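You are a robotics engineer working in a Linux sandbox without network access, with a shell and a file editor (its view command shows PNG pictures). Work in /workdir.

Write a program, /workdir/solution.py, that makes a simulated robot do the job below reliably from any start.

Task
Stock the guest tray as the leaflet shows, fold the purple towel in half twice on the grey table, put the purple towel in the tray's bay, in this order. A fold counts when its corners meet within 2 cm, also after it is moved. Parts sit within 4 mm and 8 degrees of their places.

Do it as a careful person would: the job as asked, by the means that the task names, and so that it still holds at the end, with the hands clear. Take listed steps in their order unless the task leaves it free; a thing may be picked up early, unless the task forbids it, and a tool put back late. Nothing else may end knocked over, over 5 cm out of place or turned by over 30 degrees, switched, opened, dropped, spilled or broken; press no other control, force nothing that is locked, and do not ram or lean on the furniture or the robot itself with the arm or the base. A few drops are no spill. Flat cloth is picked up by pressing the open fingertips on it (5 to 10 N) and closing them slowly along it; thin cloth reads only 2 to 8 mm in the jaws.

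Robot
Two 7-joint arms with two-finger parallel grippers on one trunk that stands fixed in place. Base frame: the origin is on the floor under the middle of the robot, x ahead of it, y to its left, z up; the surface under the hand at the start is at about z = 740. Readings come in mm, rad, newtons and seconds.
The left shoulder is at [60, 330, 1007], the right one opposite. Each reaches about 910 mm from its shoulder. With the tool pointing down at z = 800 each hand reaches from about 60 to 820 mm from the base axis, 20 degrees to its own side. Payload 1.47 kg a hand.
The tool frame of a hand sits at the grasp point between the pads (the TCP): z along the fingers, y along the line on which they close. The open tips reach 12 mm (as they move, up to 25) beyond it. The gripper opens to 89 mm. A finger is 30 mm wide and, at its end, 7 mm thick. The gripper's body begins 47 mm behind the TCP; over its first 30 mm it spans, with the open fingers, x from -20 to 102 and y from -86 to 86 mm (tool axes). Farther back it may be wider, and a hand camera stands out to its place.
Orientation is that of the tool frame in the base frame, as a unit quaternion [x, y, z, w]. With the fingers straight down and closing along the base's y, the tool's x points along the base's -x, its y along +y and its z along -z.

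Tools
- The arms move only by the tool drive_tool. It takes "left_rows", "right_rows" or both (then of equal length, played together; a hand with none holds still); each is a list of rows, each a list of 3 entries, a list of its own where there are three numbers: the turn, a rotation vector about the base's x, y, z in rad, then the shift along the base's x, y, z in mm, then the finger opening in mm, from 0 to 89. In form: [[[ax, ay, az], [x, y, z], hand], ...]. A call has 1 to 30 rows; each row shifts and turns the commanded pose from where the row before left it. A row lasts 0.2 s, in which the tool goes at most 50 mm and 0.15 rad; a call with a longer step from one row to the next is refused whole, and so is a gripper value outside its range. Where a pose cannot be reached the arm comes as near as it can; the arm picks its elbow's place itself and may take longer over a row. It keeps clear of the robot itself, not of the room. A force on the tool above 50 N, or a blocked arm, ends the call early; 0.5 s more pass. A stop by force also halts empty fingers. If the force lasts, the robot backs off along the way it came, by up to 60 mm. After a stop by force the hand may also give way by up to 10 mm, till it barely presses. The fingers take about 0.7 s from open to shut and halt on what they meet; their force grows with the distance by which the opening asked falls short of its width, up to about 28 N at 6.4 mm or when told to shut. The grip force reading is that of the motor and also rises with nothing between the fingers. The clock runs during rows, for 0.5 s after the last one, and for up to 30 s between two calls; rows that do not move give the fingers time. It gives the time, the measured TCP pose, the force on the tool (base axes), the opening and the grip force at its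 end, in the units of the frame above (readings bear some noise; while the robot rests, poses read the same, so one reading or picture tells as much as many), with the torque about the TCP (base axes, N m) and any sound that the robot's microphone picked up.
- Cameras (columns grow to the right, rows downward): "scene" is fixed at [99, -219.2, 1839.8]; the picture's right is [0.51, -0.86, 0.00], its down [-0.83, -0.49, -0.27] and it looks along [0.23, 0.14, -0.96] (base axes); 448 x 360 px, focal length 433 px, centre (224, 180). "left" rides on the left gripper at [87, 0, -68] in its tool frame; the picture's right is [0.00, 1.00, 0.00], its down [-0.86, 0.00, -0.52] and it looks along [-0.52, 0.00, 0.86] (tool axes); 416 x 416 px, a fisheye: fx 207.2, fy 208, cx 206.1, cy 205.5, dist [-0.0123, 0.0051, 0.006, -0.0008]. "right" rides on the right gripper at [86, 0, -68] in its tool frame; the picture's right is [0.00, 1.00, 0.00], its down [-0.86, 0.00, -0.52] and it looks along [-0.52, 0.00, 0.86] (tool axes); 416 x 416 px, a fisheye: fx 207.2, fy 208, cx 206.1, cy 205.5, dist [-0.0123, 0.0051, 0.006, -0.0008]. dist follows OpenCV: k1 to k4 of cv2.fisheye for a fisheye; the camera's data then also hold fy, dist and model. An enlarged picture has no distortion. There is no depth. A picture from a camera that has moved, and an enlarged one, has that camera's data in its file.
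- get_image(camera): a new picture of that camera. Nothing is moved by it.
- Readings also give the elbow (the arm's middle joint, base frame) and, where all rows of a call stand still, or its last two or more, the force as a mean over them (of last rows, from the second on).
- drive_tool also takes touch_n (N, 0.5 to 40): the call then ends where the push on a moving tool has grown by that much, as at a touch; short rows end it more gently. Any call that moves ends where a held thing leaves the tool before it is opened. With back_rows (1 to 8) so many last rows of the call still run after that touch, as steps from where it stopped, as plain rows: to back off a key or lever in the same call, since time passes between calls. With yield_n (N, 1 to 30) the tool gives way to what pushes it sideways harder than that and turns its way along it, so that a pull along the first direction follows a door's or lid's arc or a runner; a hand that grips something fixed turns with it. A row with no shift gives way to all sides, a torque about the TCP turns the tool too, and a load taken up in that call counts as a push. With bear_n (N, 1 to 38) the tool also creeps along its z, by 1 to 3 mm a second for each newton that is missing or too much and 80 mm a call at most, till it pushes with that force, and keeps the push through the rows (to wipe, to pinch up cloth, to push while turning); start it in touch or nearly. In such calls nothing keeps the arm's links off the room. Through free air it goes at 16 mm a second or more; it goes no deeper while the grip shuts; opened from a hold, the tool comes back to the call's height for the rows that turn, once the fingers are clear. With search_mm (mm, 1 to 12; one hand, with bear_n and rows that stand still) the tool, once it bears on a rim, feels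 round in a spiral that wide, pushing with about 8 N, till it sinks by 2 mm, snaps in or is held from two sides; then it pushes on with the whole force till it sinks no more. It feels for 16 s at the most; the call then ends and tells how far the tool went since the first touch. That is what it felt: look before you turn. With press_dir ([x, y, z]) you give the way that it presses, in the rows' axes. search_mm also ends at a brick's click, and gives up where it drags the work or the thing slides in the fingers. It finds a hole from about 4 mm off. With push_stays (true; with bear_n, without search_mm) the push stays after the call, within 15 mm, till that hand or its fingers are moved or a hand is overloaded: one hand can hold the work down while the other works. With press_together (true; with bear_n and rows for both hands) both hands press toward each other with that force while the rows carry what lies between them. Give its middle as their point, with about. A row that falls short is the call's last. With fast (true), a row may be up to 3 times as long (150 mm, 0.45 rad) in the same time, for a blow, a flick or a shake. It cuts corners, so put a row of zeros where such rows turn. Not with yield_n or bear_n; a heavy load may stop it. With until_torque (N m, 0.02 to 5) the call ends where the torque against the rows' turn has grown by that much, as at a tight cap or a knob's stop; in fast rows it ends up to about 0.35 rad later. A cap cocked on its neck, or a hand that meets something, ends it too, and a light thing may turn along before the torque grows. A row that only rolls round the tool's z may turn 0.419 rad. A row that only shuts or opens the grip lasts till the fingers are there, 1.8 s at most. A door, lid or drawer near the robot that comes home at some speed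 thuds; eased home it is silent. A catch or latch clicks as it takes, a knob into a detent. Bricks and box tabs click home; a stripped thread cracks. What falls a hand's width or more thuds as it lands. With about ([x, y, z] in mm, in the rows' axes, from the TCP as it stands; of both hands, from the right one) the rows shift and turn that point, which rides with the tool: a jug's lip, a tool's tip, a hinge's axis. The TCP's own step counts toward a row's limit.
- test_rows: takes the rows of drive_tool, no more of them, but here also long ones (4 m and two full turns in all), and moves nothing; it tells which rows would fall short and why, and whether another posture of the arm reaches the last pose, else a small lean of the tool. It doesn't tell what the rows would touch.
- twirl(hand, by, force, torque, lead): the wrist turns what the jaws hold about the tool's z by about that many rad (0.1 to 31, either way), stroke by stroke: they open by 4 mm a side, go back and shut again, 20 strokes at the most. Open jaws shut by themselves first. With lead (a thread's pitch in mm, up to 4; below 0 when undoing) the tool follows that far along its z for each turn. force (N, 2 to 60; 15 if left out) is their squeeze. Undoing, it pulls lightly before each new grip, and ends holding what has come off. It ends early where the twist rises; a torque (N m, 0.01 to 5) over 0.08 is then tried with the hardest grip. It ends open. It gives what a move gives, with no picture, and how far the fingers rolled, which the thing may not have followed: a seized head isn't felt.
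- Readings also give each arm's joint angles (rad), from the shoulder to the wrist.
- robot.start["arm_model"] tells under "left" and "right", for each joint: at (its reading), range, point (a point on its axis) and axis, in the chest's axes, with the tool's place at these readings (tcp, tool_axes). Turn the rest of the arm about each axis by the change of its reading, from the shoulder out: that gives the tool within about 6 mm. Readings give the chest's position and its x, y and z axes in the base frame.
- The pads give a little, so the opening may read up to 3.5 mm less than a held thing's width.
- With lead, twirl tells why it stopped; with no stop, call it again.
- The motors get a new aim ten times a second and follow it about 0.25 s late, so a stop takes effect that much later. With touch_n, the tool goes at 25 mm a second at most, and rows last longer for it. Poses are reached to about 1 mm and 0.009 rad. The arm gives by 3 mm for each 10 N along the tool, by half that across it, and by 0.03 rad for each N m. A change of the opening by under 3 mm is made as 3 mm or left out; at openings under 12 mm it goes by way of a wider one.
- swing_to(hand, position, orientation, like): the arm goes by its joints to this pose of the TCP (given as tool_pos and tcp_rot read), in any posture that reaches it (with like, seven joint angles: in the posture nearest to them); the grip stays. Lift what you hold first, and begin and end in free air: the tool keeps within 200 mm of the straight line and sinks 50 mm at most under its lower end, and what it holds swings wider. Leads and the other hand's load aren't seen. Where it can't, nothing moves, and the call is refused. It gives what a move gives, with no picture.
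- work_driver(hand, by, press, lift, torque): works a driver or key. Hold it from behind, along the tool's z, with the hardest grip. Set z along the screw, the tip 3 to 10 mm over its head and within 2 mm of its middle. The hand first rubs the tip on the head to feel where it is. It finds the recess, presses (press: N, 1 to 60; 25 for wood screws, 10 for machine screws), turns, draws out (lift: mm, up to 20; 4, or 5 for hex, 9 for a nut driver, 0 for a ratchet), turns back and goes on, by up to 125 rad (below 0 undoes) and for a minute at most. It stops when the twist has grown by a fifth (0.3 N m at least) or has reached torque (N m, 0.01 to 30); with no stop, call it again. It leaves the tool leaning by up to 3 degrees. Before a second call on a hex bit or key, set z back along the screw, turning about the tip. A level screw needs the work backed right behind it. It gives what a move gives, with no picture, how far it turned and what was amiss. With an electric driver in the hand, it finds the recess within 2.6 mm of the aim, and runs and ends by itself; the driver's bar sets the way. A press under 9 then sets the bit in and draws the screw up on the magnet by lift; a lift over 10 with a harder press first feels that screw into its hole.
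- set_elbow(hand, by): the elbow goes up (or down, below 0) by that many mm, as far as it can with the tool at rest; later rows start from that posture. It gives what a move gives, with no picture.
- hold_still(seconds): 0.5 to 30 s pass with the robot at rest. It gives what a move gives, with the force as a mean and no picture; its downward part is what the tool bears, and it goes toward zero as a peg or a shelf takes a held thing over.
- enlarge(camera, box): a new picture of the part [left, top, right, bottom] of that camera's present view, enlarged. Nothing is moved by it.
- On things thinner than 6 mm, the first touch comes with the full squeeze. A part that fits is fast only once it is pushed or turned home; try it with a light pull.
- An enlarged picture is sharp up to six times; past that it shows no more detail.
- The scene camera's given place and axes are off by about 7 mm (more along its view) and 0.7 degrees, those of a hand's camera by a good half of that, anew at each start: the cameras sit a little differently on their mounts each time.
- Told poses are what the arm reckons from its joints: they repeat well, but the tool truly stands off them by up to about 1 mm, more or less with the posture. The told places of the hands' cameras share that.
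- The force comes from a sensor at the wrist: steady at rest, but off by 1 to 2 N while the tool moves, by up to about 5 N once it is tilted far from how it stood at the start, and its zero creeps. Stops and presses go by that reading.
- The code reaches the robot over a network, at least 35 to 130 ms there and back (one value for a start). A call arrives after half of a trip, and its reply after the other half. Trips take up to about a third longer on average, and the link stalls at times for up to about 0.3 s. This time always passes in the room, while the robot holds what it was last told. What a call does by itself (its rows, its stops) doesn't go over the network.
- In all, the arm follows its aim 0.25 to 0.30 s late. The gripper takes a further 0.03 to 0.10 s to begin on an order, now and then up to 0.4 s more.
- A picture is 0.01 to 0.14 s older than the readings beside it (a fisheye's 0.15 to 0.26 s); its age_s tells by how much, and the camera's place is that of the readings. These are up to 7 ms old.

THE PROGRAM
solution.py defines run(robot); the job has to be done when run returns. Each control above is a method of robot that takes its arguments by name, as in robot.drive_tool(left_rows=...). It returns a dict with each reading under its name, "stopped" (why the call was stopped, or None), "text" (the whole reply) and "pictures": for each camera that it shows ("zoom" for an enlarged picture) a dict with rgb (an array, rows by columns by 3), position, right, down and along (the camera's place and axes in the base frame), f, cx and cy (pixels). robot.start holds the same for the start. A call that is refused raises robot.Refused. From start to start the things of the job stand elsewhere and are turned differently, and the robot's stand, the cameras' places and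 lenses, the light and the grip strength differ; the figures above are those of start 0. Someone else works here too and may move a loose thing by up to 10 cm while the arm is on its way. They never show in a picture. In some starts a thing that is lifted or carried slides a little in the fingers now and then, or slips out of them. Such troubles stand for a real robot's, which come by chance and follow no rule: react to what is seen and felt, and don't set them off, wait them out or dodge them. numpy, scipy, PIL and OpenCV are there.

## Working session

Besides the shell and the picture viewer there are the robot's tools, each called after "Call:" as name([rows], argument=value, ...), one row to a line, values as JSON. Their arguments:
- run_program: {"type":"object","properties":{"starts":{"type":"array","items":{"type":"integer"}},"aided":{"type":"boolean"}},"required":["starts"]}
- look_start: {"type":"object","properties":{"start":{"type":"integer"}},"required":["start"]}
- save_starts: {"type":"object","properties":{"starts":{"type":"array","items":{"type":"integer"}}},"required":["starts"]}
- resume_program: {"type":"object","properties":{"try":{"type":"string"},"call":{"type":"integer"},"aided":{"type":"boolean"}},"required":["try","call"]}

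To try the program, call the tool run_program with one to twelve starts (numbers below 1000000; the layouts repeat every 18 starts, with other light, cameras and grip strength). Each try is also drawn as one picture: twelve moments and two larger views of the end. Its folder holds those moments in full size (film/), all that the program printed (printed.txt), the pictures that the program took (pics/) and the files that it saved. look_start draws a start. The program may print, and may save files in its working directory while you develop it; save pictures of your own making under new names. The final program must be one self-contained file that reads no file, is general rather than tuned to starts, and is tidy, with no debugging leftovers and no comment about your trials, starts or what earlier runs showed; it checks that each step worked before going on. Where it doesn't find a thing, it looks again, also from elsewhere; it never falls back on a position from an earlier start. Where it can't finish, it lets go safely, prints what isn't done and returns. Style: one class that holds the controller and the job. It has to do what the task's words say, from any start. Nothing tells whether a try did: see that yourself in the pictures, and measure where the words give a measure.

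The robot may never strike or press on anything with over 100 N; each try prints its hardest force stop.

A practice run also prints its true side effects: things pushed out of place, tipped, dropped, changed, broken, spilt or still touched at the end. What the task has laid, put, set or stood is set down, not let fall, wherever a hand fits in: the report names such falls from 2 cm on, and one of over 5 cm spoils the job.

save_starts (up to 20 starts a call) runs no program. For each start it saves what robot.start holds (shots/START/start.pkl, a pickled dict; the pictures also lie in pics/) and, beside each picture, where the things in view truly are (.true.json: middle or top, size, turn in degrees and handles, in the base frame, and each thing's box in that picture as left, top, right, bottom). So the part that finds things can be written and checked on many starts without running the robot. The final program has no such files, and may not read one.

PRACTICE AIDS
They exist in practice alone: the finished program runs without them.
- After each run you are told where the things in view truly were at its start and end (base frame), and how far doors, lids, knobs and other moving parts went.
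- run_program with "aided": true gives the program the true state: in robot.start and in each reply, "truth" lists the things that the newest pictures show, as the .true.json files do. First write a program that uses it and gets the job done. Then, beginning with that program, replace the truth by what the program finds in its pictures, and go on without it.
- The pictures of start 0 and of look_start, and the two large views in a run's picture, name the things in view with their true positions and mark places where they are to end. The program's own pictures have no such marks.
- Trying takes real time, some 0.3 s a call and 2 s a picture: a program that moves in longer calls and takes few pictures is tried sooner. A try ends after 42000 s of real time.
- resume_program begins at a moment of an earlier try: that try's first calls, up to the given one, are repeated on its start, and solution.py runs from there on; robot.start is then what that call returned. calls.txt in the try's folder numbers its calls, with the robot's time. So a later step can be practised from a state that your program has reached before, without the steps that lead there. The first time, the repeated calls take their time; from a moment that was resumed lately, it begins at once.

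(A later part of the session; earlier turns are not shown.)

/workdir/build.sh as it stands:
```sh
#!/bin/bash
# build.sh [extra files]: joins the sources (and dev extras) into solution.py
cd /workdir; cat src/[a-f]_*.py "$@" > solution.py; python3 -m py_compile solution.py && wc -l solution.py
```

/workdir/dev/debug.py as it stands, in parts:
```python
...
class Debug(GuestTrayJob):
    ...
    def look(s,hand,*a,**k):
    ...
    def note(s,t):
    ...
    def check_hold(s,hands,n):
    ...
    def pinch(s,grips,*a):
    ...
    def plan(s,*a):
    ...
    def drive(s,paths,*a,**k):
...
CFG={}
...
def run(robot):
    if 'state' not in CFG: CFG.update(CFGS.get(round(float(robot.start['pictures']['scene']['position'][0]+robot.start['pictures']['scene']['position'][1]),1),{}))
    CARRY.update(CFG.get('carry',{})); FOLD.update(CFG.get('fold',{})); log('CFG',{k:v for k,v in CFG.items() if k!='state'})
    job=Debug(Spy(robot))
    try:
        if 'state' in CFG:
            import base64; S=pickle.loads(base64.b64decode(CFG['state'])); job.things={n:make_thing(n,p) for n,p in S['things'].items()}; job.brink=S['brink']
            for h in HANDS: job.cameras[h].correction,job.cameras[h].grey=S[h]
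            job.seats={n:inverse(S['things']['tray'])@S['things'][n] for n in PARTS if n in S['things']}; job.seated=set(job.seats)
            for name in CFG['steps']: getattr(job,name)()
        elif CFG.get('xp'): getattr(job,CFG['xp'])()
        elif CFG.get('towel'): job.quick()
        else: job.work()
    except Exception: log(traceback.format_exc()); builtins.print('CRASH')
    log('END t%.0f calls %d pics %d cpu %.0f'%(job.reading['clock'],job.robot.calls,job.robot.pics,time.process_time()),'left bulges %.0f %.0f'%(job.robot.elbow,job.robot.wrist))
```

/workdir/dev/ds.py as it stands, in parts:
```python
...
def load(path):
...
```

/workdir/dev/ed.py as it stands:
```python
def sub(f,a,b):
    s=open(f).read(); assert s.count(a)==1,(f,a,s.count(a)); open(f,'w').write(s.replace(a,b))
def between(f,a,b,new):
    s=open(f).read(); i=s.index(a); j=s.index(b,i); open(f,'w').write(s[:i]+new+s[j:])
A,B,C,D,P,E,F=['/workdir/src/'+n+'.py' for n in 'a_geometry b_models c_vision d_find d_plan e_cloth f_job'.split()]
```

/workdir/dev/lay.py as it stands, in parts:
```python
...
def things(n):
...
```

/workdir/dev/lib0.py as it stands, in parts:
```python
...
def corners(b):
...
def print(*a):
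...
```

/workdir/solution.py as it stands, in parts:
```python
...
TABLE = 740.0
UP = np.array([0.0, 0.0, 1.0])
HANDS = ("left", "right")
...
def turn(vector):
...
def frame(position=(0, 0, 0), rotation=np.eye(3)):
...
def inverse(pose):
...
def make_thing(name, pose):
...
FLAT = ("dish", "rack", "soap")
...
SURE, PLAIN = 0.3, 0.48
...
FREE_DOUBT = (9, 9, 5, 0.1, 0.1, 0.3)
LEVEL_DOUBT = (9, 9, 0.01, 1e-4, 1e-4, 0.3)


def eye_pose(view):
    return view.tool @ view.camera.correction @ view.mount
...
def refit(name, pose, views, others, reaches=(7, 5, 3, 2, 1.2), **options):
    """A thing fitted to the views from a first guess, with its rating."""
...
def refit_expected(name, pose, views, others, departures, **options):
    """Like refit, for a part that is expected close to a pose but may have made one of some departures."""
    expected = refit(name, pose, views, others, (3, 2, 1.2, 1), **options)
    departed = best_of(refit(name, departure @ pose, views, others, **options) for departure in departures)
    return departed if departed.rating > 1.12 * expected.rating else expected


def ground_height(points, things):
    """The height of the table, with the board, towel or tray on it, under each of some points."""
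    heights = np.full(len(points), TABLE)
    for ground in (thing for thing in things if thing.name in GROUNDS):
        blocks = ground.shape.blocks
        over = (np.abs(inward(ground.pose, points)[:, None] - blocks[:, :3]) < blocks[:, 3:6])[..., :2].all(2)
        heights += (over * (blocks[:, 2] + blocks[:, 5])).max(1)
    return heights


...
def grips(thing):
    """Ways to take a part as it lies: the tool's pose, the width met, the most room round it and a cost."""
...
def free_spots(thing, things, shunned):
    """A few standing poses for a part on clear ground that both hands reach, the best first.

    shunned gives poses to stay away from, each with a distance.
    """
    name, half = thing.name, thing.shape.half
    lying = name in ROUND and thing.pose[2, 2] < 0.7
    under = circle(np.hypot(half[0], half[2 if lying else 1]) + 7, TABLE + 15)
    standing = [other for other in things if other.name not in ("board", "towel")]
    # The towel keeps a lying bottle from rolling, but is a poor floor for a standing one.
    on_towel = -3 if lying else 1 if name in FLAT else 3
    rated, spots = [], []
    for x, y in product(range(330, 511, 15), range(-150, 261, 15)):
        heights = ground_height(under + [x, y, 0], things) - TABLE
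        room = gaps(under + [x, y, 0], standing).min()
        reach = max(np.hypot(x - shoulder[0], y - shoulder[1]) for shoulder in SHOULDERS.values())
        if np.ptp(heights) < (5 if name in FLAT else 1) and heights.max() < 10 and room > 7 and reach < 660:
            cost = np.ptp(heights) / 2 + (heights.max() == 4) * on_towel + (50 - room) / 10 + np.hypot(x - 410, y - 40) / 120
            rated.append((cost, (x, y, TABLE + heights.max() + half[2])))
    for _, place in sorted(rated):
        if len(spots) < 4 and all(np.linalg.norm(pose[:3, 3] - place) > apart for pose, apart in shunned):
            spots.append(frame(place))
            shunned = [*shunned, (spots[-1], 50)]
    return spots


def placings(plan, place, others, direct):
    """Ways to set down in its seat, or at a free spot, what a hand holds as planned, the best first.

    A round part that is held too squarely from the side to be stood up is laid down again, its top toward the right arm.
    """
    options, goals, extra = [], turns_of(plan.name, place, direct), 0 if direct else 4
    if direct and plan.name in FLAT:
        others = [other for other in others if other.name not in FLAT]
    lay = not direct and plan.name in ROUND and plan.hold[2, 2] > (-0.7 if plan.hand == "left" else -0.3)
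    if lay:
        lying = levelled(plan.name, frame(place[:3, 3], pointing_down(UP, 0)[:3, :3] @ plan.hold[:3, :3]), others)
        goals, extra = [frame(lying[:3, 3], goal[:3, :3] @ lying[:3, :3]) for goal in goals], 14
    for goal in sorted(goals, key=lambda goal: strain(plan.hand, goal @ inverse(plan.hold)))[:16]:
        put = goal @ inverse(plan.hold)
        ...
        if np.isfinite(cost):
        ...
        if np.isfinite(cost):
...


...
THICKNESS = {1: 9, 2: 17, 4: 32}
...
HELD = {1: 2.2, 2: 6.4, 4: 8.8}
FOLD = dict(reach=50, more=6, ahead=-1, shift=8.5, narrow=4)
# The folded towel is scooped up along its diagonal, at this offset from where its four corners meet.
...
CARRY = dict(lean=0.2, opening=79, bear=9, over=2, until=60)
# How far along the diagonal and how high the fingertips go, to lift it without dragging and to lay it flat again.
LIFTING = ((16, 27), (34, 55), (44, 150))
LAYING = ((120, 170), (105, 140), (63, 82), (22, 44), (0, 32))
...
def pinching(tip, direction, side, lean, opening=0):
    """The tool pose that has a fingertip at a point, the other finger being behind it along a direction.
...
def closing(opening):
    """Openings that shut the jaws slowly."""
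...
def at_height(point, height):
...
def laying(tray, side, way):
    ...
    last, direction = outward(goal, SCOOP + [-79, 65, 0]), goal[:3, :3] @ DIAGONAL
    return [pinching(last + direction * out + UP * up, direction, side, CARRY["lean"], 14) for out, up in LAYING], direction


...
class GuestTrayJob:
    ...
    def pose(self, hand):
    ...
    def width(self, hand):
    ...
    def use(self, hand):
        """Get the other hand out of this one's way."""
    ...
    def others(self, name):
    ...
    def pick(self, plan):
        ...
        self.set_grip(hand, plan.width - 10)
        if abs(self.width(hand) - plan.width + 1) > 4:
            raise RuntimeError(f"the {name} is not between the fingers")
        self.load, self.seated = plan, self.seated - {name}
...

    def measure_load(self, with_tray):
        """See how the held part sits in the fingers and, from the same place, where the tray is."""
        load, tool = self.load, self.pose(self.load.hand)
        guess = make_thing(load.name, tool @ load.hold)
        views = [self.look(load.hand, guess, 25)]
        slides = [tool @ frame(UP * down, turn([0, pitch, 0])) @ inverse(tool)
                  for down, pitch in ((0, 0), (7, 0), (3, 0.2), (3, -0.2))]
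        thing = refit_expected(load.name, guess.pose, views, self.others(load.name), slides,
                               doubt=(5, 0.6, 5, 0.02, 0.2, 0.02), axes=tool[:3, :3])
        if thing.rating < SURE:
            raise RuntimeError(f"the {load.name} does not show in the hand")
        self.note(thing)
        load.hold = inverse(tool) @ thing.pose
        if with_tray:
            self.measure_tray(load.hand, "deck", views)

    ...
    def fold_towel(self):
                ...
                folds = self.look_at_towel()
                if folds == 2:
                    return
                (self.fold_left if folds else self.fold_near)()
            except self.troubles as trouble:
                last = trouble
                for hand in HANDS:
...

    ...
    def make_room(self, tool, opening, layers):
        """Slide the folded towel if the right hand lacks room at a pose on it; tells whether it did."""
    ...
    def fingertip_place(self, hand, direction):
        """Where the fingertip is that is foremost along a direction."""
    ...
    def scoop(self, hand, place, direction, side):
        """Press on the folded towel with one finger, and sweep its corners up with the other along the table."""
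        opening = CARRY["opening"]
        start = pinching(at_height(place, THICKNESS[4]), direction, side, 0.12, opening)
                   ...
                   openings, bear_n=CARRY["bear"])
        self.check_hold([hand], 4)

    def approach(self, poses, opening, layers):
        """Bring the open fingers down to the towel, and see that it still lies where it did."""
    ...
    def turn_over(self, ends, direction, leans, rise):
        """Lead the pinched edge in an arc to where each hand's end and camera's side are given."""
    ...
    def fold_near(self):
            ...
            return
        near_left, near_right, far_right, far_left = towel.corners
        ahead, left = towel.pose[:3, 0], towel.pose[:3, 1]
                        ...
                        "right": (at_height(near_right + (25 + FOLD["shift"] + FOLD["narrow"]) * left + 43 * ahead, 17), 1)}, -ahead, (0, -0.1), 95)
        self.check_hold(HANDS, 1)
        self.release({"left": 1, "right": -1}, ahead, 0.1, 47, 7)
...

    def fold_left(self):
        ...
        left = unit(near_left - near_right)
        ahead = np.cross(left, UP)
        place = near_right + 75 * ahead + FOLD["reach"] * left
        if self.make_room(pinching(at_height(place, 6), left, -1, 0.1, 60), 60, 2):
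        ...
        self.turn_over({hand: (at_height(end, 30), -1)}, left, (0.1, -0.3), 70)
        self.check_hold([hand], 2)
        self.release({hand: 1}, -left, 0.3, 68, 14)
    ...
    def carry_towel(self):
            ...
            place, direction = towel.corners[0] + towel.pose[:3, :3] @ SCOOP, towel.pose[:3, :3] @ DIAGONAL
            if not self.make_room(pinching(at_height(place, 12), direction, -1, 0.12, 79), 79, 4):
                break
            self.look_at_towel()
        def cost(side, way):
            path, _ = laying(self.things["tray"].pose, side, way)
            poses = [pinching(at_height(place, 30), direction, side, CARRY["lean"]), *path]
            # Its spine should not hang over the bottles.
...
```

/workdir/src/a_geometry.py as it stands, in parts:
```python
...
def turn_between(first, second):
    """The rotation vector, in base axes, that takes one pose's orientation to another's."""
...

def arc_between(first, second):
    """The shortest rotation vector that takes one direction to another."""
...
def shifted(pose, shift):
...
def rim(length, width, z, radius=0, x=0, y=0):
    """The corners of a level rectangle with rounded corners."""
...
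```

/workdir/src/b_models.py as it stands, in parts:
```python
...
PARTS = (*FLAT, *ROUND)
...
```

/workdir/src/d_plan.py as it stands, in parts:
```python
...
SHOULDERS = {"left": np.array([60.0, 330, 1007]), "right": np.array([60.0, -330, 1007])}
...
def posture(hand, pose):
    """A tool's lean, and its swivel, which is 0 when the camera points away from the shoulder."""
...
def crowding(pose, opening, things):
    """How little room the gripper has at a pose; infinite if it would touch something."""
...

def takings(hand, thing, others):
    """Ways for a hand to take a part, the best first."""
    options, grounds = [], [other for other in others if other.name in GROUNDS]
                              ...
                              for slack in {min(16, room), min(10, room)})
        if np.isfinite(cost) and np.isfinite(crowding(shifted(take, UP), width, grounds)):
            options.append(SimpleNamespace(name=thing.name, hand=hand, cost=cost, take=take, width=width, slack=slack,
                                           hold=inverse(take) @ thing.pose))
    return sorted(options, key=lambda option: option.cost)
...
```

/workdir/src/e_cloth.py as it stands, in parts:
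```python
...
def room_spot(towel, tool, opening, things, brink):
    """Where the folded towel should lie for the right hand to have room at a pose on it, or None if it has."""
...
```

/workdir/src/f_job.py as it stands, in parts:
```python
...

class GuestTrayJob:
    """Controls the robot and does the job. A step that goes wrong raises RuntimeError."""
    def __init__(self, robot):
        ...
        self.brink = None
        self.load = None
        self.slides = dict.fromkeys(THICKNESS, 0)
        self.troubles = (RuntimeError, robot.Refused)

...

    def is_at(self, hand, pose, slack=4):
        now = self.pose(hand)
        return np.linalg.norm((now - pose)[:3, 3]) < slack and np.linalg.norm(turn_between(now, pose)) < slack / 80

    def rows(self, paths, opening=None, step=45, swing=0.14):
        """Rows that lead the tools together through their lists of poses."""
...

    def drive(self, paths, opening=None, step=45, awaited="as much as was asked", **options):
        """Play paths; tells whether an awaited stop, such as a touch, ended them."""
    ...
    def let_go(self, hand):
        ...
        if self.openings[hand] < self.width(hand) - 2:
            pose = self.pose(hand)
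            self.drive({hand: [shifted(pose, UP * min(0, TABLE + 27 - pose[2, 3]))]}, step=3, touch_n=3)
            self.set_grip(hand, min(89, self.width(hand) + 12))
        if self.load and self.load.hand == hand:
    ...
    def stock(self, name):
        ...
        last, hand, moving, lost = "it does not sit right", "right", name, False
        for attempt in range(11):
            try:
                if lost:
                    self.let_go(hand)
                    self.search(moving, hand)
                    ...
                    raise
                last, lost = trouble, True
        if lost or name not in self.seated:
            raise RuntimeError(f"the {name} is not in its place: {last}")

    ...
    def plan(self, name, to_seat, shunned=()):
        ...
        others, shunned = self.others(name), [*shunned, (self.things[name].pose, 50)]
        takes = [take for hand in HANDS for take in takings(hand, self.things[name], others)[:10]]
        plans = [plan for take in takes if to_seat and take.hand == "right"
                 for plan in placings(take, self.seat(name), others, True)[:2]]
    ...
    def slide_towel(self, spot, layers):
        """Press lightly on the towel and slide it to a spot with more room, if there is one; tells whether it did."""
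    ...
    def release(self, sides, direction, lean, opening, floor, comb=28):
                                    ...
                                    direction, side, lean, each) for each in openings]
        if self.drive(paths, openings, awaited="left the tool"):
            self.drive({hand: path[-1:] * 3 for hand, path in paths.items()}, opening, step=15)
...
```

```bash
cd /workdir; grep -h "towel .*size" runs/06[1-3]_start*/out.txt | awk '{print}' | sed -E 's/.*yaw (-?[0-9]+) r([0-9.]+) size \[ *([0-9.]+) +([0-9.]+) *\](.*)/\3 \4 r\2 \5/' | awk '$1<260' | cut -c1-150 | sort -k2,2n | awk '{print}' | head -120
```

```text
170. 126. r0.93  c0 err [ 3. 13.]   0,  0, 3   0,  5, 8   6, 15,12   5,  1,27 top 37 SPREAD 17 at [237.  85.] -0deg
172.9 126.5 r0.91  c0 err [ 2.1 10.3]   0,  0,10  -2,  8,14   3, 12,18   0,  0,32 top 38 SPREAD 13 at [ 344. -390.] -12deg BAY mid [-56.   7.  21.] c0
171.6 126.6 r0.90  c0 err [ 3.9 16. ]   0,  0,10  -1, 11,10   8, 18,13   8, 14,32 top 39 SPREAD 20 at [ 340. -394.] -12deg BAY mid [-54.   4.  22.] c0
172.4 127.1 r0.93  c0 err [ 5.9 12.3]   0,  0,10   1, 11,13   0, 14,18  -1,  2,35 top 37 SPREAD 14 at [ 340. -361.] -37deg BAY mid [-60.   9.  21.] c0
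170.8 127.2 r0.92  c0 err [-169.8  106.2]   0,  0,10   5,  9,10   3, 13,14  -2, -2,32 top 41 SPREAD 17 at [ 489. -416.] 179deg BAY mid [-47.  -9.  22.
171. 127.2 r0.92  c0 err [ 4.6 12.9]   0,  0,10  -1, 13,10   5, 14,16   3,  7,32 top 37 SPREAD 16 at [ 352. -349.] -14deg BAY mid [-57.  10.  21.] c0 
175.7 127.6 r0.92  c0 err [ 7.7 12.2]   0,  0, 3   8,  8, 6  12, 15,10  10,  7,27 top 41 SPREAD 20 at [240. 115.] -3deg
172.1 128. r0.92  c0 err [-9.   6.1]   0,  0,10  -3,  7,14   0,  8,20  -5, -4,35 top 36 SPREAD 14 at [ 395. -376.] 22deg BAY mid [-50.   7.  20.] c0 [
177.7 128. r0.91  c0 err [-0.2 11.5]   0,  0, 3   5,  5, 7   8, 14,15   6,  0,26 top 38 SPREAD 17 at [228. 121.] 1deg
174. 128.1 r0.91  c0 err [ 3.6 13.1]   0,  0, 3   0,  4, 8   6, 15,12   5,  1,27 top 35 SPREAD 17 at [262.  64.] -2deg
177. 128.2 r0.91  c0 err [ 7.7 13. ]   0,  0, 3   9,  8, 6  12, 15,10  10,  6,27 top 40 SPREAD 20 at [265.  75.] -4deg
177.1 128.2 r0.90  c0 err [ 3.6 13.5]   0,  0, 3   5,  6, 7   8, 14,15   7,  0,26 top 37 SPREAD 17 at [276. 109.] 2deg
174.6 128.4 r0.92  c0 err [6.5 9.5]   0,  0, 3   4,  7, 6   7, 14,11  10,  4,26 top 36 SPREAD 16 at [235. 121.] -1deg
171. 128.7 r0.92  c0 err [-162.3  119.9]   0,  0,10   1,  9,14   2, 12,20  -3, -3,32 top 38 SPREAD 17 at [ 484. -385.] 176deg BAY mid [-62.   8.  21.]
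171.8 128.9 r0.89  c0 err [-165.    93.8]   0,  0,10  -2, 11,10  -4, 16,14   0, 14,31 top 43 SPREAD 17 at [ 528. -458.] 180deg BAY mid [-54.   2.  22.
173.1 129. r0.93  c0 err [ 8.5 12.4]   0,  0, 3   5,  9, 8  13, 16,12  18,  8,28 top 36 SPREAD 21 at [239. 116.] -5deg
173.7 129.1 r0.92  c0 err [ 2.5 15.7]   0,  0, 3   3, 12, 6   4, 19,10  14, 14,27 top 36 SPREAD 21 at [312. -52.] -3deg
173. 129.4 r0.91  c0 err [ 3.  16.2]   0,  0, 3   2, 11, 6   4, 19,10  14, 15,27 top 37 SPREAD 21 at [288. -29.] -3deg
173. 129.4 r0.92  c0 err [7.2 7.4]   0,  0, 3   2,  6, 8  11, 11,14   8, -2,27 top 36 SPREAD 16 at [281. 220.] -5deg
173.2 129.7 r0.91  c0 err [ 2.3 10.7]   0,  0,10   0,  8,14   9,  9,20   0, -5,34 top 40 SPREAD 18 at [ 345. -115.] -16deg BAY mid [-56.  -8.  21.] c0
172.9 129.9 r0.90  c0 err [-170.1   98.6]   0,  0,10  -7,  9,13  -5, 11,18  -9, -4,36 top 42 SPREAD 16 at [ 531. -460.] 183deg BAY mid [-56.   5.  22.
172. 130. r0.93  c0 err [ 6.2 10.9]   0,  0, 3   2,  4, 8   6,  9,12   7, -4,27 top 37 SPREAD 14 at [285.  21.] -1deg
172.4 130. r0.93  c0 err [ 7.5 12.5]   0,  0, 3   3,  8, 8   9, 14,13  14,  4,27 top 34 SPREAD 17 at [288.  38.] -2deg
170.9 130.2 r0.92  c0 err [-5.2 12.7]   0,  0,10  -5,  8,13  -5,  9,19  -6, -3,33 top 38 SPREAD 14 at [ 379. -221.] -14deg BAY mid [-57.  -6.  21.] c0
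171.8 130.2 r0.92  c0 err [6.4 7.7]   0,  0, 3   2,  5, 7   4, 10,12   7, -2,27 top 35 SPREAD 13 at [287. -27.] -2deg
172.5 130.2 r0.94  c0 err [ 8.8 12.5]   0,  0, 3   3,  8, 8   9, 13,13  14,  4,27 top 33 SPREAD 16 at [306.  34.] -2deg
174. 130.2 r0.89  c0 err [-2.3 15.4]   0,  0,10   0,  3,15   2, 17,13  -5,  2,32 top 41 SPREAD 18 at [ 336. -426.] -17deg BAY mid [-61.   7.  23.] c0 
174. 130.3 r0.92  c0 err [7.2 7. ]   0,  0, 3   2,  5, 8  11, 10,14   8, -2,27 top 36 SPREAD 16 at [267. 171.] -4deg
172.9 130.4 r0.92  c0 err [ 7.3 13.5]   0,  0, 3   4,  8, 7   7, 15,11  10,  4,26 top 36 SPREAD 17 at [260.  99.] -2deg
173.6 130.4 r0.92  c0 err [ 7.8 11.6]   0,  0, 3   5,  9, 8  13, 16,12  18,  8,28 top 36 SPREAD 21 at [257. 111.] -5deg
171.1 130.5 r0.91  c0 err [-170.8   97.7]   0,  0,10  -3, 12,12   0, 16,17  -5,  0,34 top 39 SPREAD 18 at [ 518. -522.] 182deg BAY mid [-56.  -7.  21.
172.1 130.6 r0.91  c0 err [6.5 8.7]   0,  0, 3   2,  5, 8   4, 10,12   7, -3,26 top 34 SPREAD 14 at [306. -29.] -3deg
172.1 131. r0.90  c0 err [-193.6   41.6]   0,  0,10   0, 10,13   1, 18,17  -2,  1,35 top 41 SPREAD 19 at [ 530. -459.] 199deg BAY mid [-49. -11.  22.]
173.7 131.1 r0.93  c0 err [3.7 8.3]   0,  0, 3   3,  4, 8   3,  9,16   3, -6,27 top 33 SPREAD 16 at [315.  59.] -2deg
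171.3 131.2 r0.93  c0 err [ 1.9 11. ]   0,  0, 3   5,  7, 7   2, 12,13   6,  1,27 top 38 SPREAD 13 at [275.  99.] 2deg
175.2 131.2 r0.92  c0 err [6.8 9.2]   0,  0, 3   4,  5, 7   8, 11,13  10, -1,26 top 34 SPREAD 14 at [238. 117.] -3deg
172.5 131.3 r0.92  c0 err [-1.3 11.8]   0,  0, 3   5,  8, 7   2, 12,13   6,  2,27 top 39 SPREAD 13 at [228. 112.] 2deg
172.6 131.3 r0.91  c0 err [6.2 8.1]   0,  0, 3   3,  5, 7   6, 10,12   7, -3,27 top 33 SPREAD 14 at [262.  56.] -2deg
173.3 131.4 r0.92  c0 err [2.3 8.2]   0,  0, 3   2,  4, 8   3,  9,16   2, -5,27 top 33 SPREAD 15 at [288. 100.] -1deg
171.2 131.5 r0.92  c0 err [5.6 7.5]   0,  0, 3   2,  5, 7   5, 10,12   7, -3,27 top 33 SPREAD 14 at [237.  98.] -2deg
173.8 131.6 r0.92  c0 err [2.7 5.2]   0,  0, 3   0,  3, 9   5,  8,14   4, -6,27 top 32 SPREAD 15 at [313.  93.] -1deg
171.2 131.7 r0.94  c0 err [6.  8.6]   0,  0, 3   2,  4, 8   6,  9,12   7, -4,27 top 35 SPREAD 14 at [304.  23.] -1deg
172.2 131.7 r0.94  c0 err [ 6.5 13.5]   0,  0, 3   4,  7, 7   7, 13,13  10,  1,27 top 33 SPREAD 16 at [271. 107.] 2deg
174.4 131.8 r0.93  c0 err [ 6.5 13.5]   0,  0, 3   4,  7, 7   7, 13,13  10,  1,27 top 33 SPREAD 16 at [271. 107.] 2deg
172. 131.9 r0.91  c0 err [ 4.5 10.5]   0,  0, 3   3,  7, 7   4, 12,13   8,  0,27 top 37 SPREAD 13 at [235.  74.] -0deg
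175.3 131.9 r0.92  c0 err [6.  9.9]   0,  0, 3   3,  5, 7   8, 12,13   9,  0,26 top 32 SPREAD 15 at [258. 111.] -3deg
172.2 132. r0.90  c0 err [ 5.5 14.5]   0,  0, 3   2,  8, 7   8, 16,13  10,  4,26 top 33 SPREAD 18 at [256.  78.] -1deg
172.3 132. r0.94  c0 err [ 6.5 13.5]   0,  0, 3   4,  7, 7   7, 13,13  10,  1,27 top 33 SPREAD 16 at [271. 107.] 2deg
176.1 132.2 r0.92  c0 err [ 6.5 13.5]   0,  0, 3   4,  7, 7   7, 13,13  10,  1,27 top 33 SPREAD 16 at [271. 107.] 2deg
172. 132.3 r0.90  c0 err [-5.5 11.4]   0,  0,10  -2,  7,13   0, 13,17  -3,  3,36 top 38 SPREAD 13 at [ 383. -253.] -5deg BAY mid [-56.  -7.  22.] c0 [
172.4 132.5 r0.90  c0 err [ 6.4 14.8]   0,  0, 3   2,  8, 7   7, 16,13  10,  5,26 top 34 SPREAD 18 at [237.  77.] -1deg
171.2 132.7 r0.93  c0 err [ 5.1 10.2]   0,  0, 3   3,  7, 7   4, 11,13   8,  0,27 top 35 SPREAD 12 at [264.  59.] -1deg
173.7 133.1 r0.90  c0 err [6.8 7.6]   0,  0, 3   3,  5, 8  11, 11,14  10, -2,27 top 31 SPREAD 16 at [304.  71.] -3deg
175.3 133.3 r0.91  c0 err [ 4.6 12.8]   0,  0, 3   0,  7, 8  10, 14,13  10,  1,27 top 32 SPREAD 18 at [251.  53.] -3deg
176. 133.4 r0.92  c0 err [ 3.6 12.7]   0,  0, 3   4,  7, 7   7, 13,13   9,  1,27 top 34 SPREAD 16 at [224. 118.] 2deg
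173.6 133.5 r0.91  c0 err [0.8 5.5]   0,  0, 3   0,  3, 9   4,  8,14   4, -6,27 top 36 SPREAD 15 at [287. 115.] -0deg
174.3 133.6 r0.90  c0 err [6.7 8.4]   0,  0, 3   3,  6, 8  11, 12,14  10, -1,27 top 31 SPREAD 17 at [287.  98.] -2deg
174.3 133.6 r0.92  c0 err [-0.1 18. ]   0,  0, 3   0,  1, 9   3, 19, 9   0,  3,27 top 36 SPREAD 19 at [239.  90.] -0deg
174.4 133.9 r0.93  c0 err [ 2.6 18.8]   0,  0, 3   0,  2, 9   4, 19, 9   0,  3,27 top 36 SPREAD 20 at [265.  49.] -1deg
126.3 170.8 r0.91  c0 err [-109.6   -0.5]   0,  0,10   1, 14,11   3, 16,17   2,  7,33 top 43 SPREAD 16 at [ 448. -381.] -91deg BAY mid [-58.   7.  22.
126. 171.6 r0.93  c0 err [-112.7  -23. ]   0,  0,10  -3,  7,14   0, 11,19  -4, -4,34 top 39 SPREAD 16 at [ 450. -450.] -77deg BAY mid [-55.   7.  21.]
128. 171.9 r0.90  c0 err [-112.1  -23.1]   0,  0,10  -2,  8,13   5, 12,18   0,  0,34 top 39 SPREAD 13 at [ 561. -325.] -80deg BAY mid [-55.  -7.  22.]
130.5 172.5 r0.90  c0 err [-116.    -1.5]   0,  0,10  -6,  9,13   0, 11,18  -2,  0,36 top 42 SPREAD 13 at [ 522. -296.] -89deg BAY mid [-61.  -3.  21.
129.5 173.7 r0.90  c0 err [-115.2  -13.3]   0,  0,10   1,  7,14  -1,  9,19  -7, -7,32 top 39 SPREAD 17 at [ 564. -327.] -82deg BAY mid [-51.  -7.  22.
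142. 249. r0.96  c0 err [6.  4.2] HALF left [ 4.  5. 10.] right [-2. 11. 11.] top 17
142.5 249. r0.96  c0 err [2.8 4.6] HALF left [ 2.  5. 11.] right [-5. 11. 14.] top 17
142.6 249.1 r0.96  c0 err [4.8 3.9] HALF left [ 4.  4. 11.] right [-5. 12. 14.] top 18
143.2 249.2 r0.96  c0 err [4.3 3.6] HALF left [ 4.  5. 11.] right [-5. 13. 14.] top 18
143.3 249.2 r0.95  c0 err [4.2 3.9] HALF left [ 4.  6. 11.] right [-3. 11. 10.] top 24
142.2 249.3 r0.97  c0 err [2.1 2.5] HALF left [ 2.  2. 12.] right [-0. 10. 16.] top 20
142.1 250.1 r0.97  c0 err [4.  6.2] HALF left [5. 7. 9.] right [-5. 10.  9.] top 16
142.9 250.3 r0.96  c0 err [6.3 5.2] HALF left [ 7.  5. 10.] right [-4. 14. 13.] top 17
144. 250.4 r0.96  c0 err [1.7 7.7] HALF left [ 2.  7. 11.] right [-5. 12. 15.] top 18
142.6 250.5 r0.97  c0 err [2.4 6.7] HALF left [ 2.  6. 11.] right [-6.  9. 13.] top 16
142.8 250.6 r0.96  c0 err [2.4 3.4] HALF left [ 2.  4. 12.] right [-3. 10. 11.] top 16
143.2 250.6 r0.96  c0 err [2.3 7.4] HALF left [ 2.  6. 11.] right [-5. 13. 15.] top 18
144.1 250.6 r0.95  c0 err [4.9 3.9] HALF left [ 6.  5. 11.] right [-2. 11.  9.] top 17
142.2 250.7 r0.96  c0 err [4.1 9.6] HALF left [ 4.  8. 10.] right [-7. 12. 10.] top 19
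143. 250.8 r0.96  c0 err [3.9 4.9] HALF left [ 4.  5. 11.] right [-4. 15. 16.] top 20
142.7 251.3 r0.96  c0 err [6.5 7.4] HALF left [5. 8. 9.] right [-8. 14.  9.] top 18
143.7 251.3 r0.96  c0 err [5.4 7.1] HALF left [7. 8. 9.] right [-6. 14. 12.] top 16
144.4 251.4 r0.96  c0 err [2.8 6.6] HALF left [ 6.  8. 10.] right [-5. 13. 10.] top 16
143. 251.5 r0.97  c0 err [4.2 6.1] HALF left [ 5.  7. 11.] right [-8. 13. 10.] top 17
144.6 251.5 r0.96  c0 err [3.9 6.6] HALF left [ 6.  8. 10.] right [-5. 13. 10.] top 16
144.4 251.7 r0.96  c0 err [2.8 6.5] HALF left [ 6.  8. 10.] right [-5. 13. 10.] top 16
142.4 252. r0.97  c0 err [3.8 7.8] HALF left [6. 8. 9.] right [-6. 14. 12.] top 18
143.5 252.3 r0.95  c0 err [4.7 5.3] HALF left [ 5.  6. 11.] right [-3.  7. 10.] top 16
144.1 253. r0.96  c0 err [3.7 6.7] HALF left [ 6.  8. 10.] right [-5. 13. 10.] top 16
144.7 253. r0.95  c0 err [4.8 9. ] HALF left [6. 9. 9.] right [-7. 14. 12.] top 16
144.1 253.1 r0.96  c0 err [2.8 6.7] HALF left [ 6.  8. 10.] right [-5. 13. 10.] top 16
143.6 253.2 r0.96  c0 err [4.5 4.1] HALF left [ 4.  4. 11.] right [-3.  9.  8.] top 16
144.2 253.3 r0.96  c0 err [3.9 6.5] HALF left [ 6.  8. 10.] right [-5. 13. 10.] top 16
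144.5 253.5 r0.94  c0 err [6.4 8.4] HALF left [10.  9.  9.] right [ 1. 15. 20.] top 23
142.9 253.8 r0.95  c0 err [4.9 8.2] HALF left [7. 9. 9.] right [-4. 16. 17.] top 20
143.1 256.1 r0.95  c0 err [3.8 9.4] HALF left [ 5. 11. 10.] right [-12.  17.  13.] top 20
```

```bash
cd /workdir; grep -h -B1 "hold change" runs/063_start*/out.txt | grep -v "^--" | grep "hold change" | sed -E 's/.*change \[ *(-?[0-9.]+) +(-?[0-9.]+) +(-?[0-9.]+) *\] \[ *(-?[0-9.]+) +(-?[0-9.]+) +(-?[0-9.]+) *\]/\1 \2 \3 \4 \5 \6/' | awk '{if ($1>2||$1<-2||$3>2||$3<-2) print}' | sort -k3,3n; grep -h "hold change" runs/063_start*/out.txt | wc -l
```

```text
10.5 -0.1 -6.6 -0. 5.4 -0.2
2.1 0.2 -0.8 -0.1 0.2 -0.2
-2.4 0. -0.2 0.1 1.7 -0.
-2.4 -0.3 0.5 0.3 1.6 -0.2
-2.2 -0.2 1.4 -0.3 1.2 -0.1
-2.2 0.3 1.9 -0. -0.2 -0.1
-2.5 -0.4 1.9 -0. 1.9 0.
-2.1 -0.2 2. 0.3 1.4 0.2
-2.8 0.4 2.3 -0.1 2.3 -0.
-2.4 -0.3 3. 0.3 1.7 0.1
-0.9 0.6 3.2 0.1 0.5 0.1
-1.3 -0. 3.3 -0. -0.1 -0.
-2.3 -0.1 3.3 -0.8 2. 0.
0.3 -0.2 3.5 0.1 -1.6 -0.1
-2.1 -0.7 3.6 0.1 1.9 -0.1
-1.2 0.4 3.7 0.1 1.3 -0.1
-0.3 0.2 5.3 0.1 -0. 0.
0.8 0.1 5.5 -0.1 -0.6 -0.
0.3 -0.3 6. 0.1 -1.7 0.2
114
```

```bash
cd /workdir; cat > /tmp/e2.py <<'EOF'
exec(open('/workdir/dev/ed.py').read())
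# ---- held part
sub(D,'''def ground_height(points, things):''','''def refit_held(name, pose, views, others, tool):
    """Like refit, for a part in the jaws, which may have slid down or tipped between them but can't have risen."""
    options = dict(doubt=(5, 0.6, 5, 0.02, 0.2, 0.02), axes=tool[:3, :3])
    slides = [tool @ frame(UP * down, turn([0, pitch, 0])) @ inverse(tool)
              for down, pitch in ((0, 0), (7, 0), (3, 0.2), (3, -0.2))]
    thing = refit_expected(name, pose, views, others, slides, **options)
    across, _, down = (thing.pose - pose)[:3, 3] @ tool[:3, :3]
    if name in FLAT and (down < -3 or abs(across) > 7):
        return refit(name, pose, views, others, SHORT_REACHES, **options)
    return thing


def ground_height(points, things):''')
sub(D,'expected = refit(name, pose, views, others, (3, 2, 1.2, 1), **options)','expected = refit(name, pose, views, others, SHORT_REACHES, **options)')
sub(C,'''LEVEL_DOUBT = (9, 9, 0.01, 1e-4, 1e-4, 0.3)
''','''LEVEL_DOUBT = (9, 9, 0.01, 1e-4, 1e-4, 0.3)
# How far edges are looked for, round by round, when the guess is a close one.
SHORT_REACHES = (3, 2, 1.2, 1)
''')
between(F,'        load, tool = self.load, self.pose(self.load.hand)\n        guess','        if with_tray:','''        load, tool = self.load, self.pose(self.load.hand)
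        expected = make_thing(load.name, tool @ load.hold)
        views = [self.look(load.hand, expected, 25)]
        thing = refit_held(load.name, expected.pose, views, self.others(load.name), tool)
        if thing.rating < SURE and not self.feels(load):
            raise RuntimeError(f"the {load.name} has left the hand")
        self.note(thing if thing.rating > SURE else expected)
        load.hold = inverse(tool) @ self.things[load.name].pose
''')
sub(F,'        if abs(self.width(hand) - plan.width + 1) > 4:\n','        if not self.feels(plan):\n')
sub(F,'''    def measure_load(self, with_tray):''','''    def feels(self, plan):
        """Whether the shut jaws read the width of the part that they should hold."""
        return abs(self.width(plan.hand) - plan.width + 1) <= 4

    def measure_load(self, with_tray):''')
# ---- constants
between(E,'FOLD = dict','# How far along the diagonal','''# Where the folds take hold, ahead and to the left of the corner that moves, and where they lay that hold, from the
# corner that it is to meet. The far edge is laid a little to the left, as it takes the shorter way round next time.
NEAR_FOLD = {"left": ((-35, -25, 0), (43, -20.5, 0)), "right": ((-35, 25, 0), (43, 37.5, 0))}
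LEFT_FOLD = ((75, 50, 0), (74, -44, 0))
FOLDED_SIZE = (173, 130)
# The folded towel is scooped up along its diagonal, at this offset from where its four corners meet.
DIAGONAL = np.array([0.8, -0.6, 0])
SCOOP = np.array([54.0, -38, 0])
SCOOP_OPENING = 79
CARRYING_LEAN = 0.2
''')
sub(E,'''    return [pinching(last + direction * out + UP * up, direction, side, CARRY["lean"], 14) for out, up in LAYING], direction
''','''    path = [pinching(last + direction * out + UP * up, direction, side, CARRYING_LEAN, 14) for out, up in LAYING]
    return path, direction
''')
between(F,'        opening = CARRY["opening"]','        self.check_hold([hand], 4)','''        start = pinching(at_height(place, THICKNESS[4]), direction, side, 0.12, SCOOP_OPENING)
        self.approach({hand: start}, SCOOP_OPENING, 4)
        self.drive({hand: [start] * 10}, bear_n=9, push_stays=True)
        tip = self.fingertip_place(hand, direction)
        openings = [SCOOP_OPENING] * 4 + closing(SCOOP_OPENING)
        leans = np.arcsin(np.clip(tip[2] - TABLE - 2, 8, 20) / np.maximum(openings, 60))
        self.drive({hand: [pinching(tip, direction, side, lean, max(each, 8)) for lean, each in zip(leans, openings)]},
                   openings, bear_n=9)
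''')
between(F,'        near_left, near_right, far_right, far_left = towel.corners','        self.check_hold(HANDS, 1)','''        axes, ahead, grips, ends = towel.pose[:3, :3], towel.pose[:3, 0], {}, {}
        for hand, side, near, far in zip(HANDS, (-1, 1), towel.corners, towel.corners[::-1]):
            grips[hand] = (far + axes @ NEAR_FOLD[hand][0], side)
            ends[hand] = (at_height(near + axes @ NEAR_FOLD[hand][1], 17), side)
        self.pinch(grips, -ahead, 45, 0, 1)
        self.turn_over(ends, -ahead, (0, -0.1), 95)
''')
between(F,'        ahead = np.cross(left, UP)\n','        self.check_hold([hand], 2)','''        axes = np.c_[np.cross(left, UP), left, UP]
        place, end = near_right + axes @ LEFT_FOLD[0], near_left + axes @ LEFT_FOLD[1]
        if self.make_room(pinching(at_height(place, 6), left, -1, 0.1, 60), 60, 2):
            return
        self.use(hand)
        self.pinch({hand: (place, -1)}, left, 60, 0.1, 2)
        self.turn_over({hand: (at_height(end, 30), -1)}, left, (0.1, -0.3), 70)
''')
sub(F,'''            if not self.make_room(pinching(at_height(place, 12), direction, -1, 0.12, 79), 79, 4):
''','''            tool = pinching(at_height(place, 12), direction, -1, 0.12, SCOOP_OPENING)
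            if not self.make_room(tool, SCOOP_OPENING, 4):
''')
sub(F,'side, CARRY["lean"]), *path]','side, CARRYING_LEAN), *path]')
sub(F,'''                if folds == 2:
                    return
''','''                if folds == 2:
                    if np.abs(self.things["towel"].size - FOLDED_SIZE).max() > 15:
                        print("Not done well: the towel is folded twice, but its corners do not meet.")
                    return
''')
sub(P,'''            cost = np.ptp(heights) / 2 + (heights.max() == 4) * on_towel + (50 - room) / 10 + np.hypot(x - 410, y - 40) / 120
''','''            cost = (np.ptp(heights) / 2 + (heights.max() == 4) * on_towel + (50 - room) / 10
                    + np.hypot(x - 410, y - 40) / 120)
''')
sub(P,'''    A round part that is held too squarely from the side to be stood up is laid down again, its top toward the right arm.
''','''    A round part that is held too squarely to be stood up is laid down again, its top toward the right arm.
''')
s=open('/workdir/dev/debug.py').read()
s=s.replace("CARRY.update(CFG.get('carry',{})); FOLD.update(CFG.get('fold',{}));","globals().update(CFG.get('set',{}));")
open('/workdir/dev/debug.py','w').write(s)
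EOF
python3 /tmp/e2.py; ./build.sh; awk 'length>120{print FILENAME": "FNR": "$0}' src/*.py; grep -n "FOLD\[\|CARRY\[" src/*.py dev/debug.py; python3 -m pyflakes solution.py 2>/dev/null
```

```text
1724 solution.py
src/b_models.py: 38:         hulls=[[rim(28.8, 6.5, 11.7, 0, -1.1, 49.05 * side), rim(28.8, 9, -12, 0, -1.1, 50.3 * side)] for side in (-1, 1)]),
src/f_job.py: 508:         return self.slide_towel(room_spot(self.things["towel"], tool, opening, self.others("towel"), self.brink), layers)
src/f_job.py:584:            grips[hand] = (far + axes @ NEAR_FOLD[hand][0], side)
src/f_job.py:585:            ends[hand] = (at_height(near + axes @ NEAR_FOLD[hand][1], 17), side)
src/f_job.py:598:        place, end = near_right + axes @ LEFT_FOLD[0], near_left + axes @ LEFT_FOLD[1]
```

```bash
cd /workdir; cat > /tmp/e3.py <<'EOF'
exec(open('/workdir/dev/ed.py').read())
sub(B,'''        hulls=[[rim(28.8, 6.5, 11.7, 0, -1.1, 49.05 * side), rim(28.8, 9, -12, 0, -1.1, 50.3 * side)] for side in (-1, 1)]),
''','''        hulls=[[rim(28.8, 6.5, 11.7, 0, -1.1, 49.05 * side), rim(28.8, 9, -12, 0, -1.1, 50.3 * side)]
               for side in (-1, 1)]),
''')
sub(F,'''        return self.slide_towel(room_spot(self.things["towel"], tool, opening, self.others("towel"), self.brink), layers)
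''','''        spot = room_spot(self.things["towel"], tool, opening, self.others("towel"), self.brink)
        return self.slide_towel(spot, layers)
''')
sub(F,'''            pose = self.pose(hand)
            self.drive({hand: [shifted(pose, UP * min(0, TABLE + 27 - pose[2, 3]))]}, step=3, touch_n=3)
''','''            pose = self.pose(hand)
            self.drive({hand: [shifted(pose, UP * min(0, TABLE + 27 - pose[2, 3]))]}, step=3, awaited=ANY, touch_n=3)
''')
sub(F,'''class GuestTrayJob:''','''# Words by which the reasons for a stop are told apart.
TOUCH, SLIP, ANY = "as much as was asked", "left the tool", ""


class GuestTrayJob:''')
sub(F,'awaited="as much as was asked"','awaited=TOUCH')
sub(F,'awaited="left the tool"','awaited=SLIP')
sub(A,'''def arc_between(first, second):''','''def close_to(first, second, slack):
    """Whether two poses agree within a distance, and within the turn that moves a point 80 mm off as far."""
    shift, angle = np.linalg.norm([(first - second)[:3, 3], turn_between(first, second)], axis=1)
    return shift < slack and angle < slack / 80


def arc_between(first, second):''')
between(F,'    def is_at(self','    def rows(self','''    def is_at(self, hand, pose, slack=4):
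        return close_to(self.pose(hand), pose, slack)

''')
sub(F,'''        self.load = None
        self.slides''','''        self.load = None
        self.failed_takes = []
        self.slides''')
sub(F,'''        for attempt in range(11):
            try:
''','''        for attempt in range(11):
            plan = None
            try:
''')
sub(F,'''                last, lost = trouble, True
        if lost or''','''                last, lost = trouble, True
                self.failed_takes += [plan.take] if plan else []
        if lost or''')
sub(F,'''        takes = [take for hand in HANDS for take in takings(hand, self.things[name], others)[:10]]
''','''        takes = [take for hand in HANDS for take in takings(hand, self.things[name], others, self.failed_takes)[:10]]
''')
sub(P,'''def takings(hand, thing, others):
    """Ways for a hand to take a part, the best first."""''','''def takings(hand, thing, others, failed):
    """Ways for a hand to take a part, the best first; tool poses that have failed before count against theirs."""''')
sub(P,'''        if np.isfinite(cost) and np.isfinite(crowding(shifted(take, UP), width, grounds)):
''','''        if np.isfinite(cost) and np.isfinite(crowding(shifted(take, UP), width, grounds)):
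            cost += 3 * sum(close_to(take, each, 8) for each in failed)
''')
EOF
python3 /tmp/e3.py; ./build.sh; awk 'length>120{print FILENAME": "FNR": "$0}' src/*.py; cp -r src src_v13; python3 -c "import mk; mk.mk()"; ls dev
```

```text
1739 solution.py
1909 solution.py
[]
arm.py
cal0.npy
calR.pkl
cfg.py
cl.py
crop.py
debug.py
ds.py
e1.py
e10.py
e11.py
e12.py
e13.py
e2.py
e3.py
e4.py
e5.py
e6.py
e7.py
e8.py
e9.py
ed.py
fk.py
fr.py
ft.py
lay.py
lib0.py
m2.py
m3.py
m4.py
m5.py
m6.py
meas.py
mf.py
o1.txt
o2.txt
t1.py
t10.py
t11.py
t12.py
t13.py
t14.py
t15.py
t16.py
t17.py
t18.py
t19.py
t2.py
t20.py
t21.py
t22.py
t23.py
t24.py
t25.py
t26.py
t27.py
t28.py
t29.py
t3.py
t30.py
t31.py
t32.py
t33.py
t34.py
t35.py
t36.py
t37.py
t38.py
t39.py
t4.py
t40.py
t41.py
t42.py
t43.py
t44.py
t45.py
t5.py
t6.py
t7.py
t8.py
t9.py
tray0.pkl
world0.pkl
world1.pkl
world10.pkl
world11.pkl
world12.pkl
world13.pkl
world14.pkl
world15.pkl
world16.pkl
world17.pkl
world2.pkl
world3.pkl
world4.pkl
world5.pkl
world6.pkl
world7.pkl
world8.pkl
world9.pkl
xa.py
xb.py
xc.py
xd.py
xe.py
```

```bash
cd /workdir; grep -l "takings" dev/*.py; tail -n +1 $(grep -l "takings" dev/t*.py | tail -2) | head -70
```

```text
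dev/t17.py
dev/t39.py
==> dev/t17.py <==
exec(open('/workdir/dev/crop.py').read())
D=views('runs/027_start9'); d=D[16]; things={k:make_thing(k,p) for k,p in d['things'].items()}
for name,z in (('dish',749),('rack',744.5),('soap',753),('pink',754)):
  for y in (490,520):
    out=[]
    for yaw in (0,26,60,90):
        t=make_thing(name,frame((381,y,z),turn(UP*np.radians(yaw))@(turn([0,np.pi/2,0]) if name=='pink' else np.eye(3)))); t0=time.process_time()
        o=takings('left',t,[x for k,x in things.items() if k in('walls','board','leaflet','tray')])
        out.append('%d: %s'%(yaw,'%.1f w%.0f l%.1f'%(o[0].cost,o[0].width,np.linalg.norm(posture('left',o[0].take)[0])) if o else None))
    print(name,y,out,'cpu %.1f'%(time.process_time()-t0))

==> dev/t39.py <==
exec(open('/workdir/dev/t36.py').read().split("if __name__")[0])
V=views('/workdir/runs/061_start8'); T={n:make_thing(n,p) for n,p in V[29]['things'].items()}
for n in('dish','rack'): print(n,T[n].pose[:3,3])
oth=[t for t in T.values() if t.name!='rack']
for p in takings('right',T['rack'],oth)[:8]:
    pts=inward(T['dish'].pose,outward(p.take,gripper_points(round(p.width+p.slack)))); low=pts[pts[:,2]<10]
    print(p.width,p.slack,round(p.cost,1),len(low),low[:8].tolist() and low.round(1).tolist())
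```

```bash
cd /workdir; cat > dev/t46.py <<'EOF'
exec(open('/workdir/dev/arm.py').read())
import json,time
NAMES={'dish':'white soap dish','rack':'bamboo soap rack','soap':'orange guest soap','mug':'blue tooth mug','green':'green guest bottle','pink':'pink guest bottle','yellow':'yellow guest bottle','tray':'bamboo guest tray','board':'toiletries board','towel':'purple towel','leaflet':'guest tray leaflet'}
w=pickle.load(open('/workdir/dev/world5.pkl','rb')); print(type(w), w.keys() if isinstance(w,dict) else len(w))
print(w if not isinstance(w,dict) else {k:(v[:3,3] if hasattr(v,'shape') else v) for k,v in w.items()})
EOF
python3 dev/t46.py | cut -c1-1500
```

```text
<class 'dict'> dict_keys(['tray', 'leaflet', 'yellow', 'pink', 'green', 'mug', 'soap', 'dish', 'rack', 'board', 'towel'])
{'tray': array([ 488.79, -384.27,  740.  ]), 'leaflet': array([684., -16., 740.]), 'yellow': array([366.72,  98.61, 758.  ]), 'pink': array([469.15, 510.07, 754.  ]), 'green': array([388.91, 331.16, 790.  ]), 'mug': array([482.12, 391.91, 790.  ]), 'soap': array([304.8 , 339.38, 761.44]), 'dish': array([342.22, 424.29, 758.  ]), 'rack': array([351.69, 228.23, 753.5 ]), 'board': array([399.99, 312.09, 740.  ]), 'towel': array([505.97,  -3.81, 740.  ])}
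```

```bash
cd /workdir; cat > dev/t46.py <<'EOF'
exec(open('/workdir/dev/arm.py').read())
import time
WALL={6:468,1:516,0:614,5:614,7:614,8:614,3:662,13:662,15:662}
for L in range(18):
    w=pickle.load(open('/workdir/dev/world%d.pkl'%L,'rb')); T={n:make_thing(n,p) for n,p in w.items()}
    T['walls']=make_thing('walls',frame([500,WALL.get(L,565),740])); out=[]
    for n in PARTS:
        oth=[t for t in T.values() if t.name!=n]
        o=takings('left',T[n],oth,[]); r=takings('right',T[n],oth,[])
        reach=np.linalg.norm((T[n].pose[:3,3]-SHOULDERS['left'])[:2])
        if not (o or r) or reach<290 or (not r and o[0].cost>8): out.append('%s(r%.0f) %s %s'%(n,reach,'%.1f w%.0f l%.1f'%(o[0].cost,o[0].width,np.linalg.norm(posture('left',o[0].take)[0])) if o else None,'R%.1f'%r[0].cost if r else ''))
        if n in FLAT: del T[n]
        else: del T[n]
    print(L,out)
EOF
python3 dev/t46.py | cut -c1-400
```

```text
0 ['dish(r269) 0.0 w56 l0.0 R5.9', 'soap(r237) 5.1 w62 l0.2 R3.4', 'green(r264) 0.0 w28 l0.0 R0.0']
1 []
2 ['dish(r246) 0.5 w56 l0.1 R15.2', 'soap(r258) 1.8 w62 l0.0 R1.7', 'green(r255) 0.4 w28 l0.0 R0.0']
3 ['soap(r261) 0.8 w40 l0.0 ', 'green(r257) 0.3 w28 l0.0 ']
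4 ['dish(r232) 2.0 w56 l0.2 R15.7', 'soap(r256) 0.4 w40 l0.0 R1.0', 'pink(r314) None ', 'green(r235) 0.9 w28 l0.4 R0.0']
5 ['soap(r245) 4.2 w40 l0.2 R4.6']
6 ['rack(r250) 8.3 w70 l0.1 R6.7']
7 ['soap(r255) 0.4 w40 l0.0 R4.1', 'green(r203) 0.9 w28 l0.4 R1.1']
8 ['soap(r247) 3.5 w40 l0.2 R3.9']
9 ['soap(r267) 0.0 w40 l0.0 R0.8']
10 ['soap(r265) 0.0 w40 l0.0 R3.6']
11 ['dish(r232) 1.8 w56 l0.1 R4.5', 'soap(r259) 0.1 w40 l0.0 R0.7', 'green(r243) 0.7 w28 l0.3 R0.0']
12 ['dish(r252) 0.7 w56 l0.0 R4.9', 'soap(r288) 2.3 w62 l0.0 R2.9', 'green(r240) 0.9 w28 l0.4 R0.0']
13 ['soap(r216) 4.7 w40 l0.1 R6.1', 'yellow(r254) 0.6 w28 l0.0 R0.0', 'pink(r272) 0.0 w28 l0.0 R0.6']
14 ['dish(r252) 0.8 w56 l0.0 ']
15 ['soap(r266) 1.5 w62 l0.0 R10.0', 'pink(r235) 0.9 w28 l0.4 R0.0', 'green(r264) 0.0 w28 l0.0 R0.9']
16 ['dish(r248) 1.1 w56 l0.0 R5.2', 'soap(r250) 1.1 w40 l0.0 R0.6']
17 ['dish(r277) 0.0 w56 l0.0 R16.5']
```

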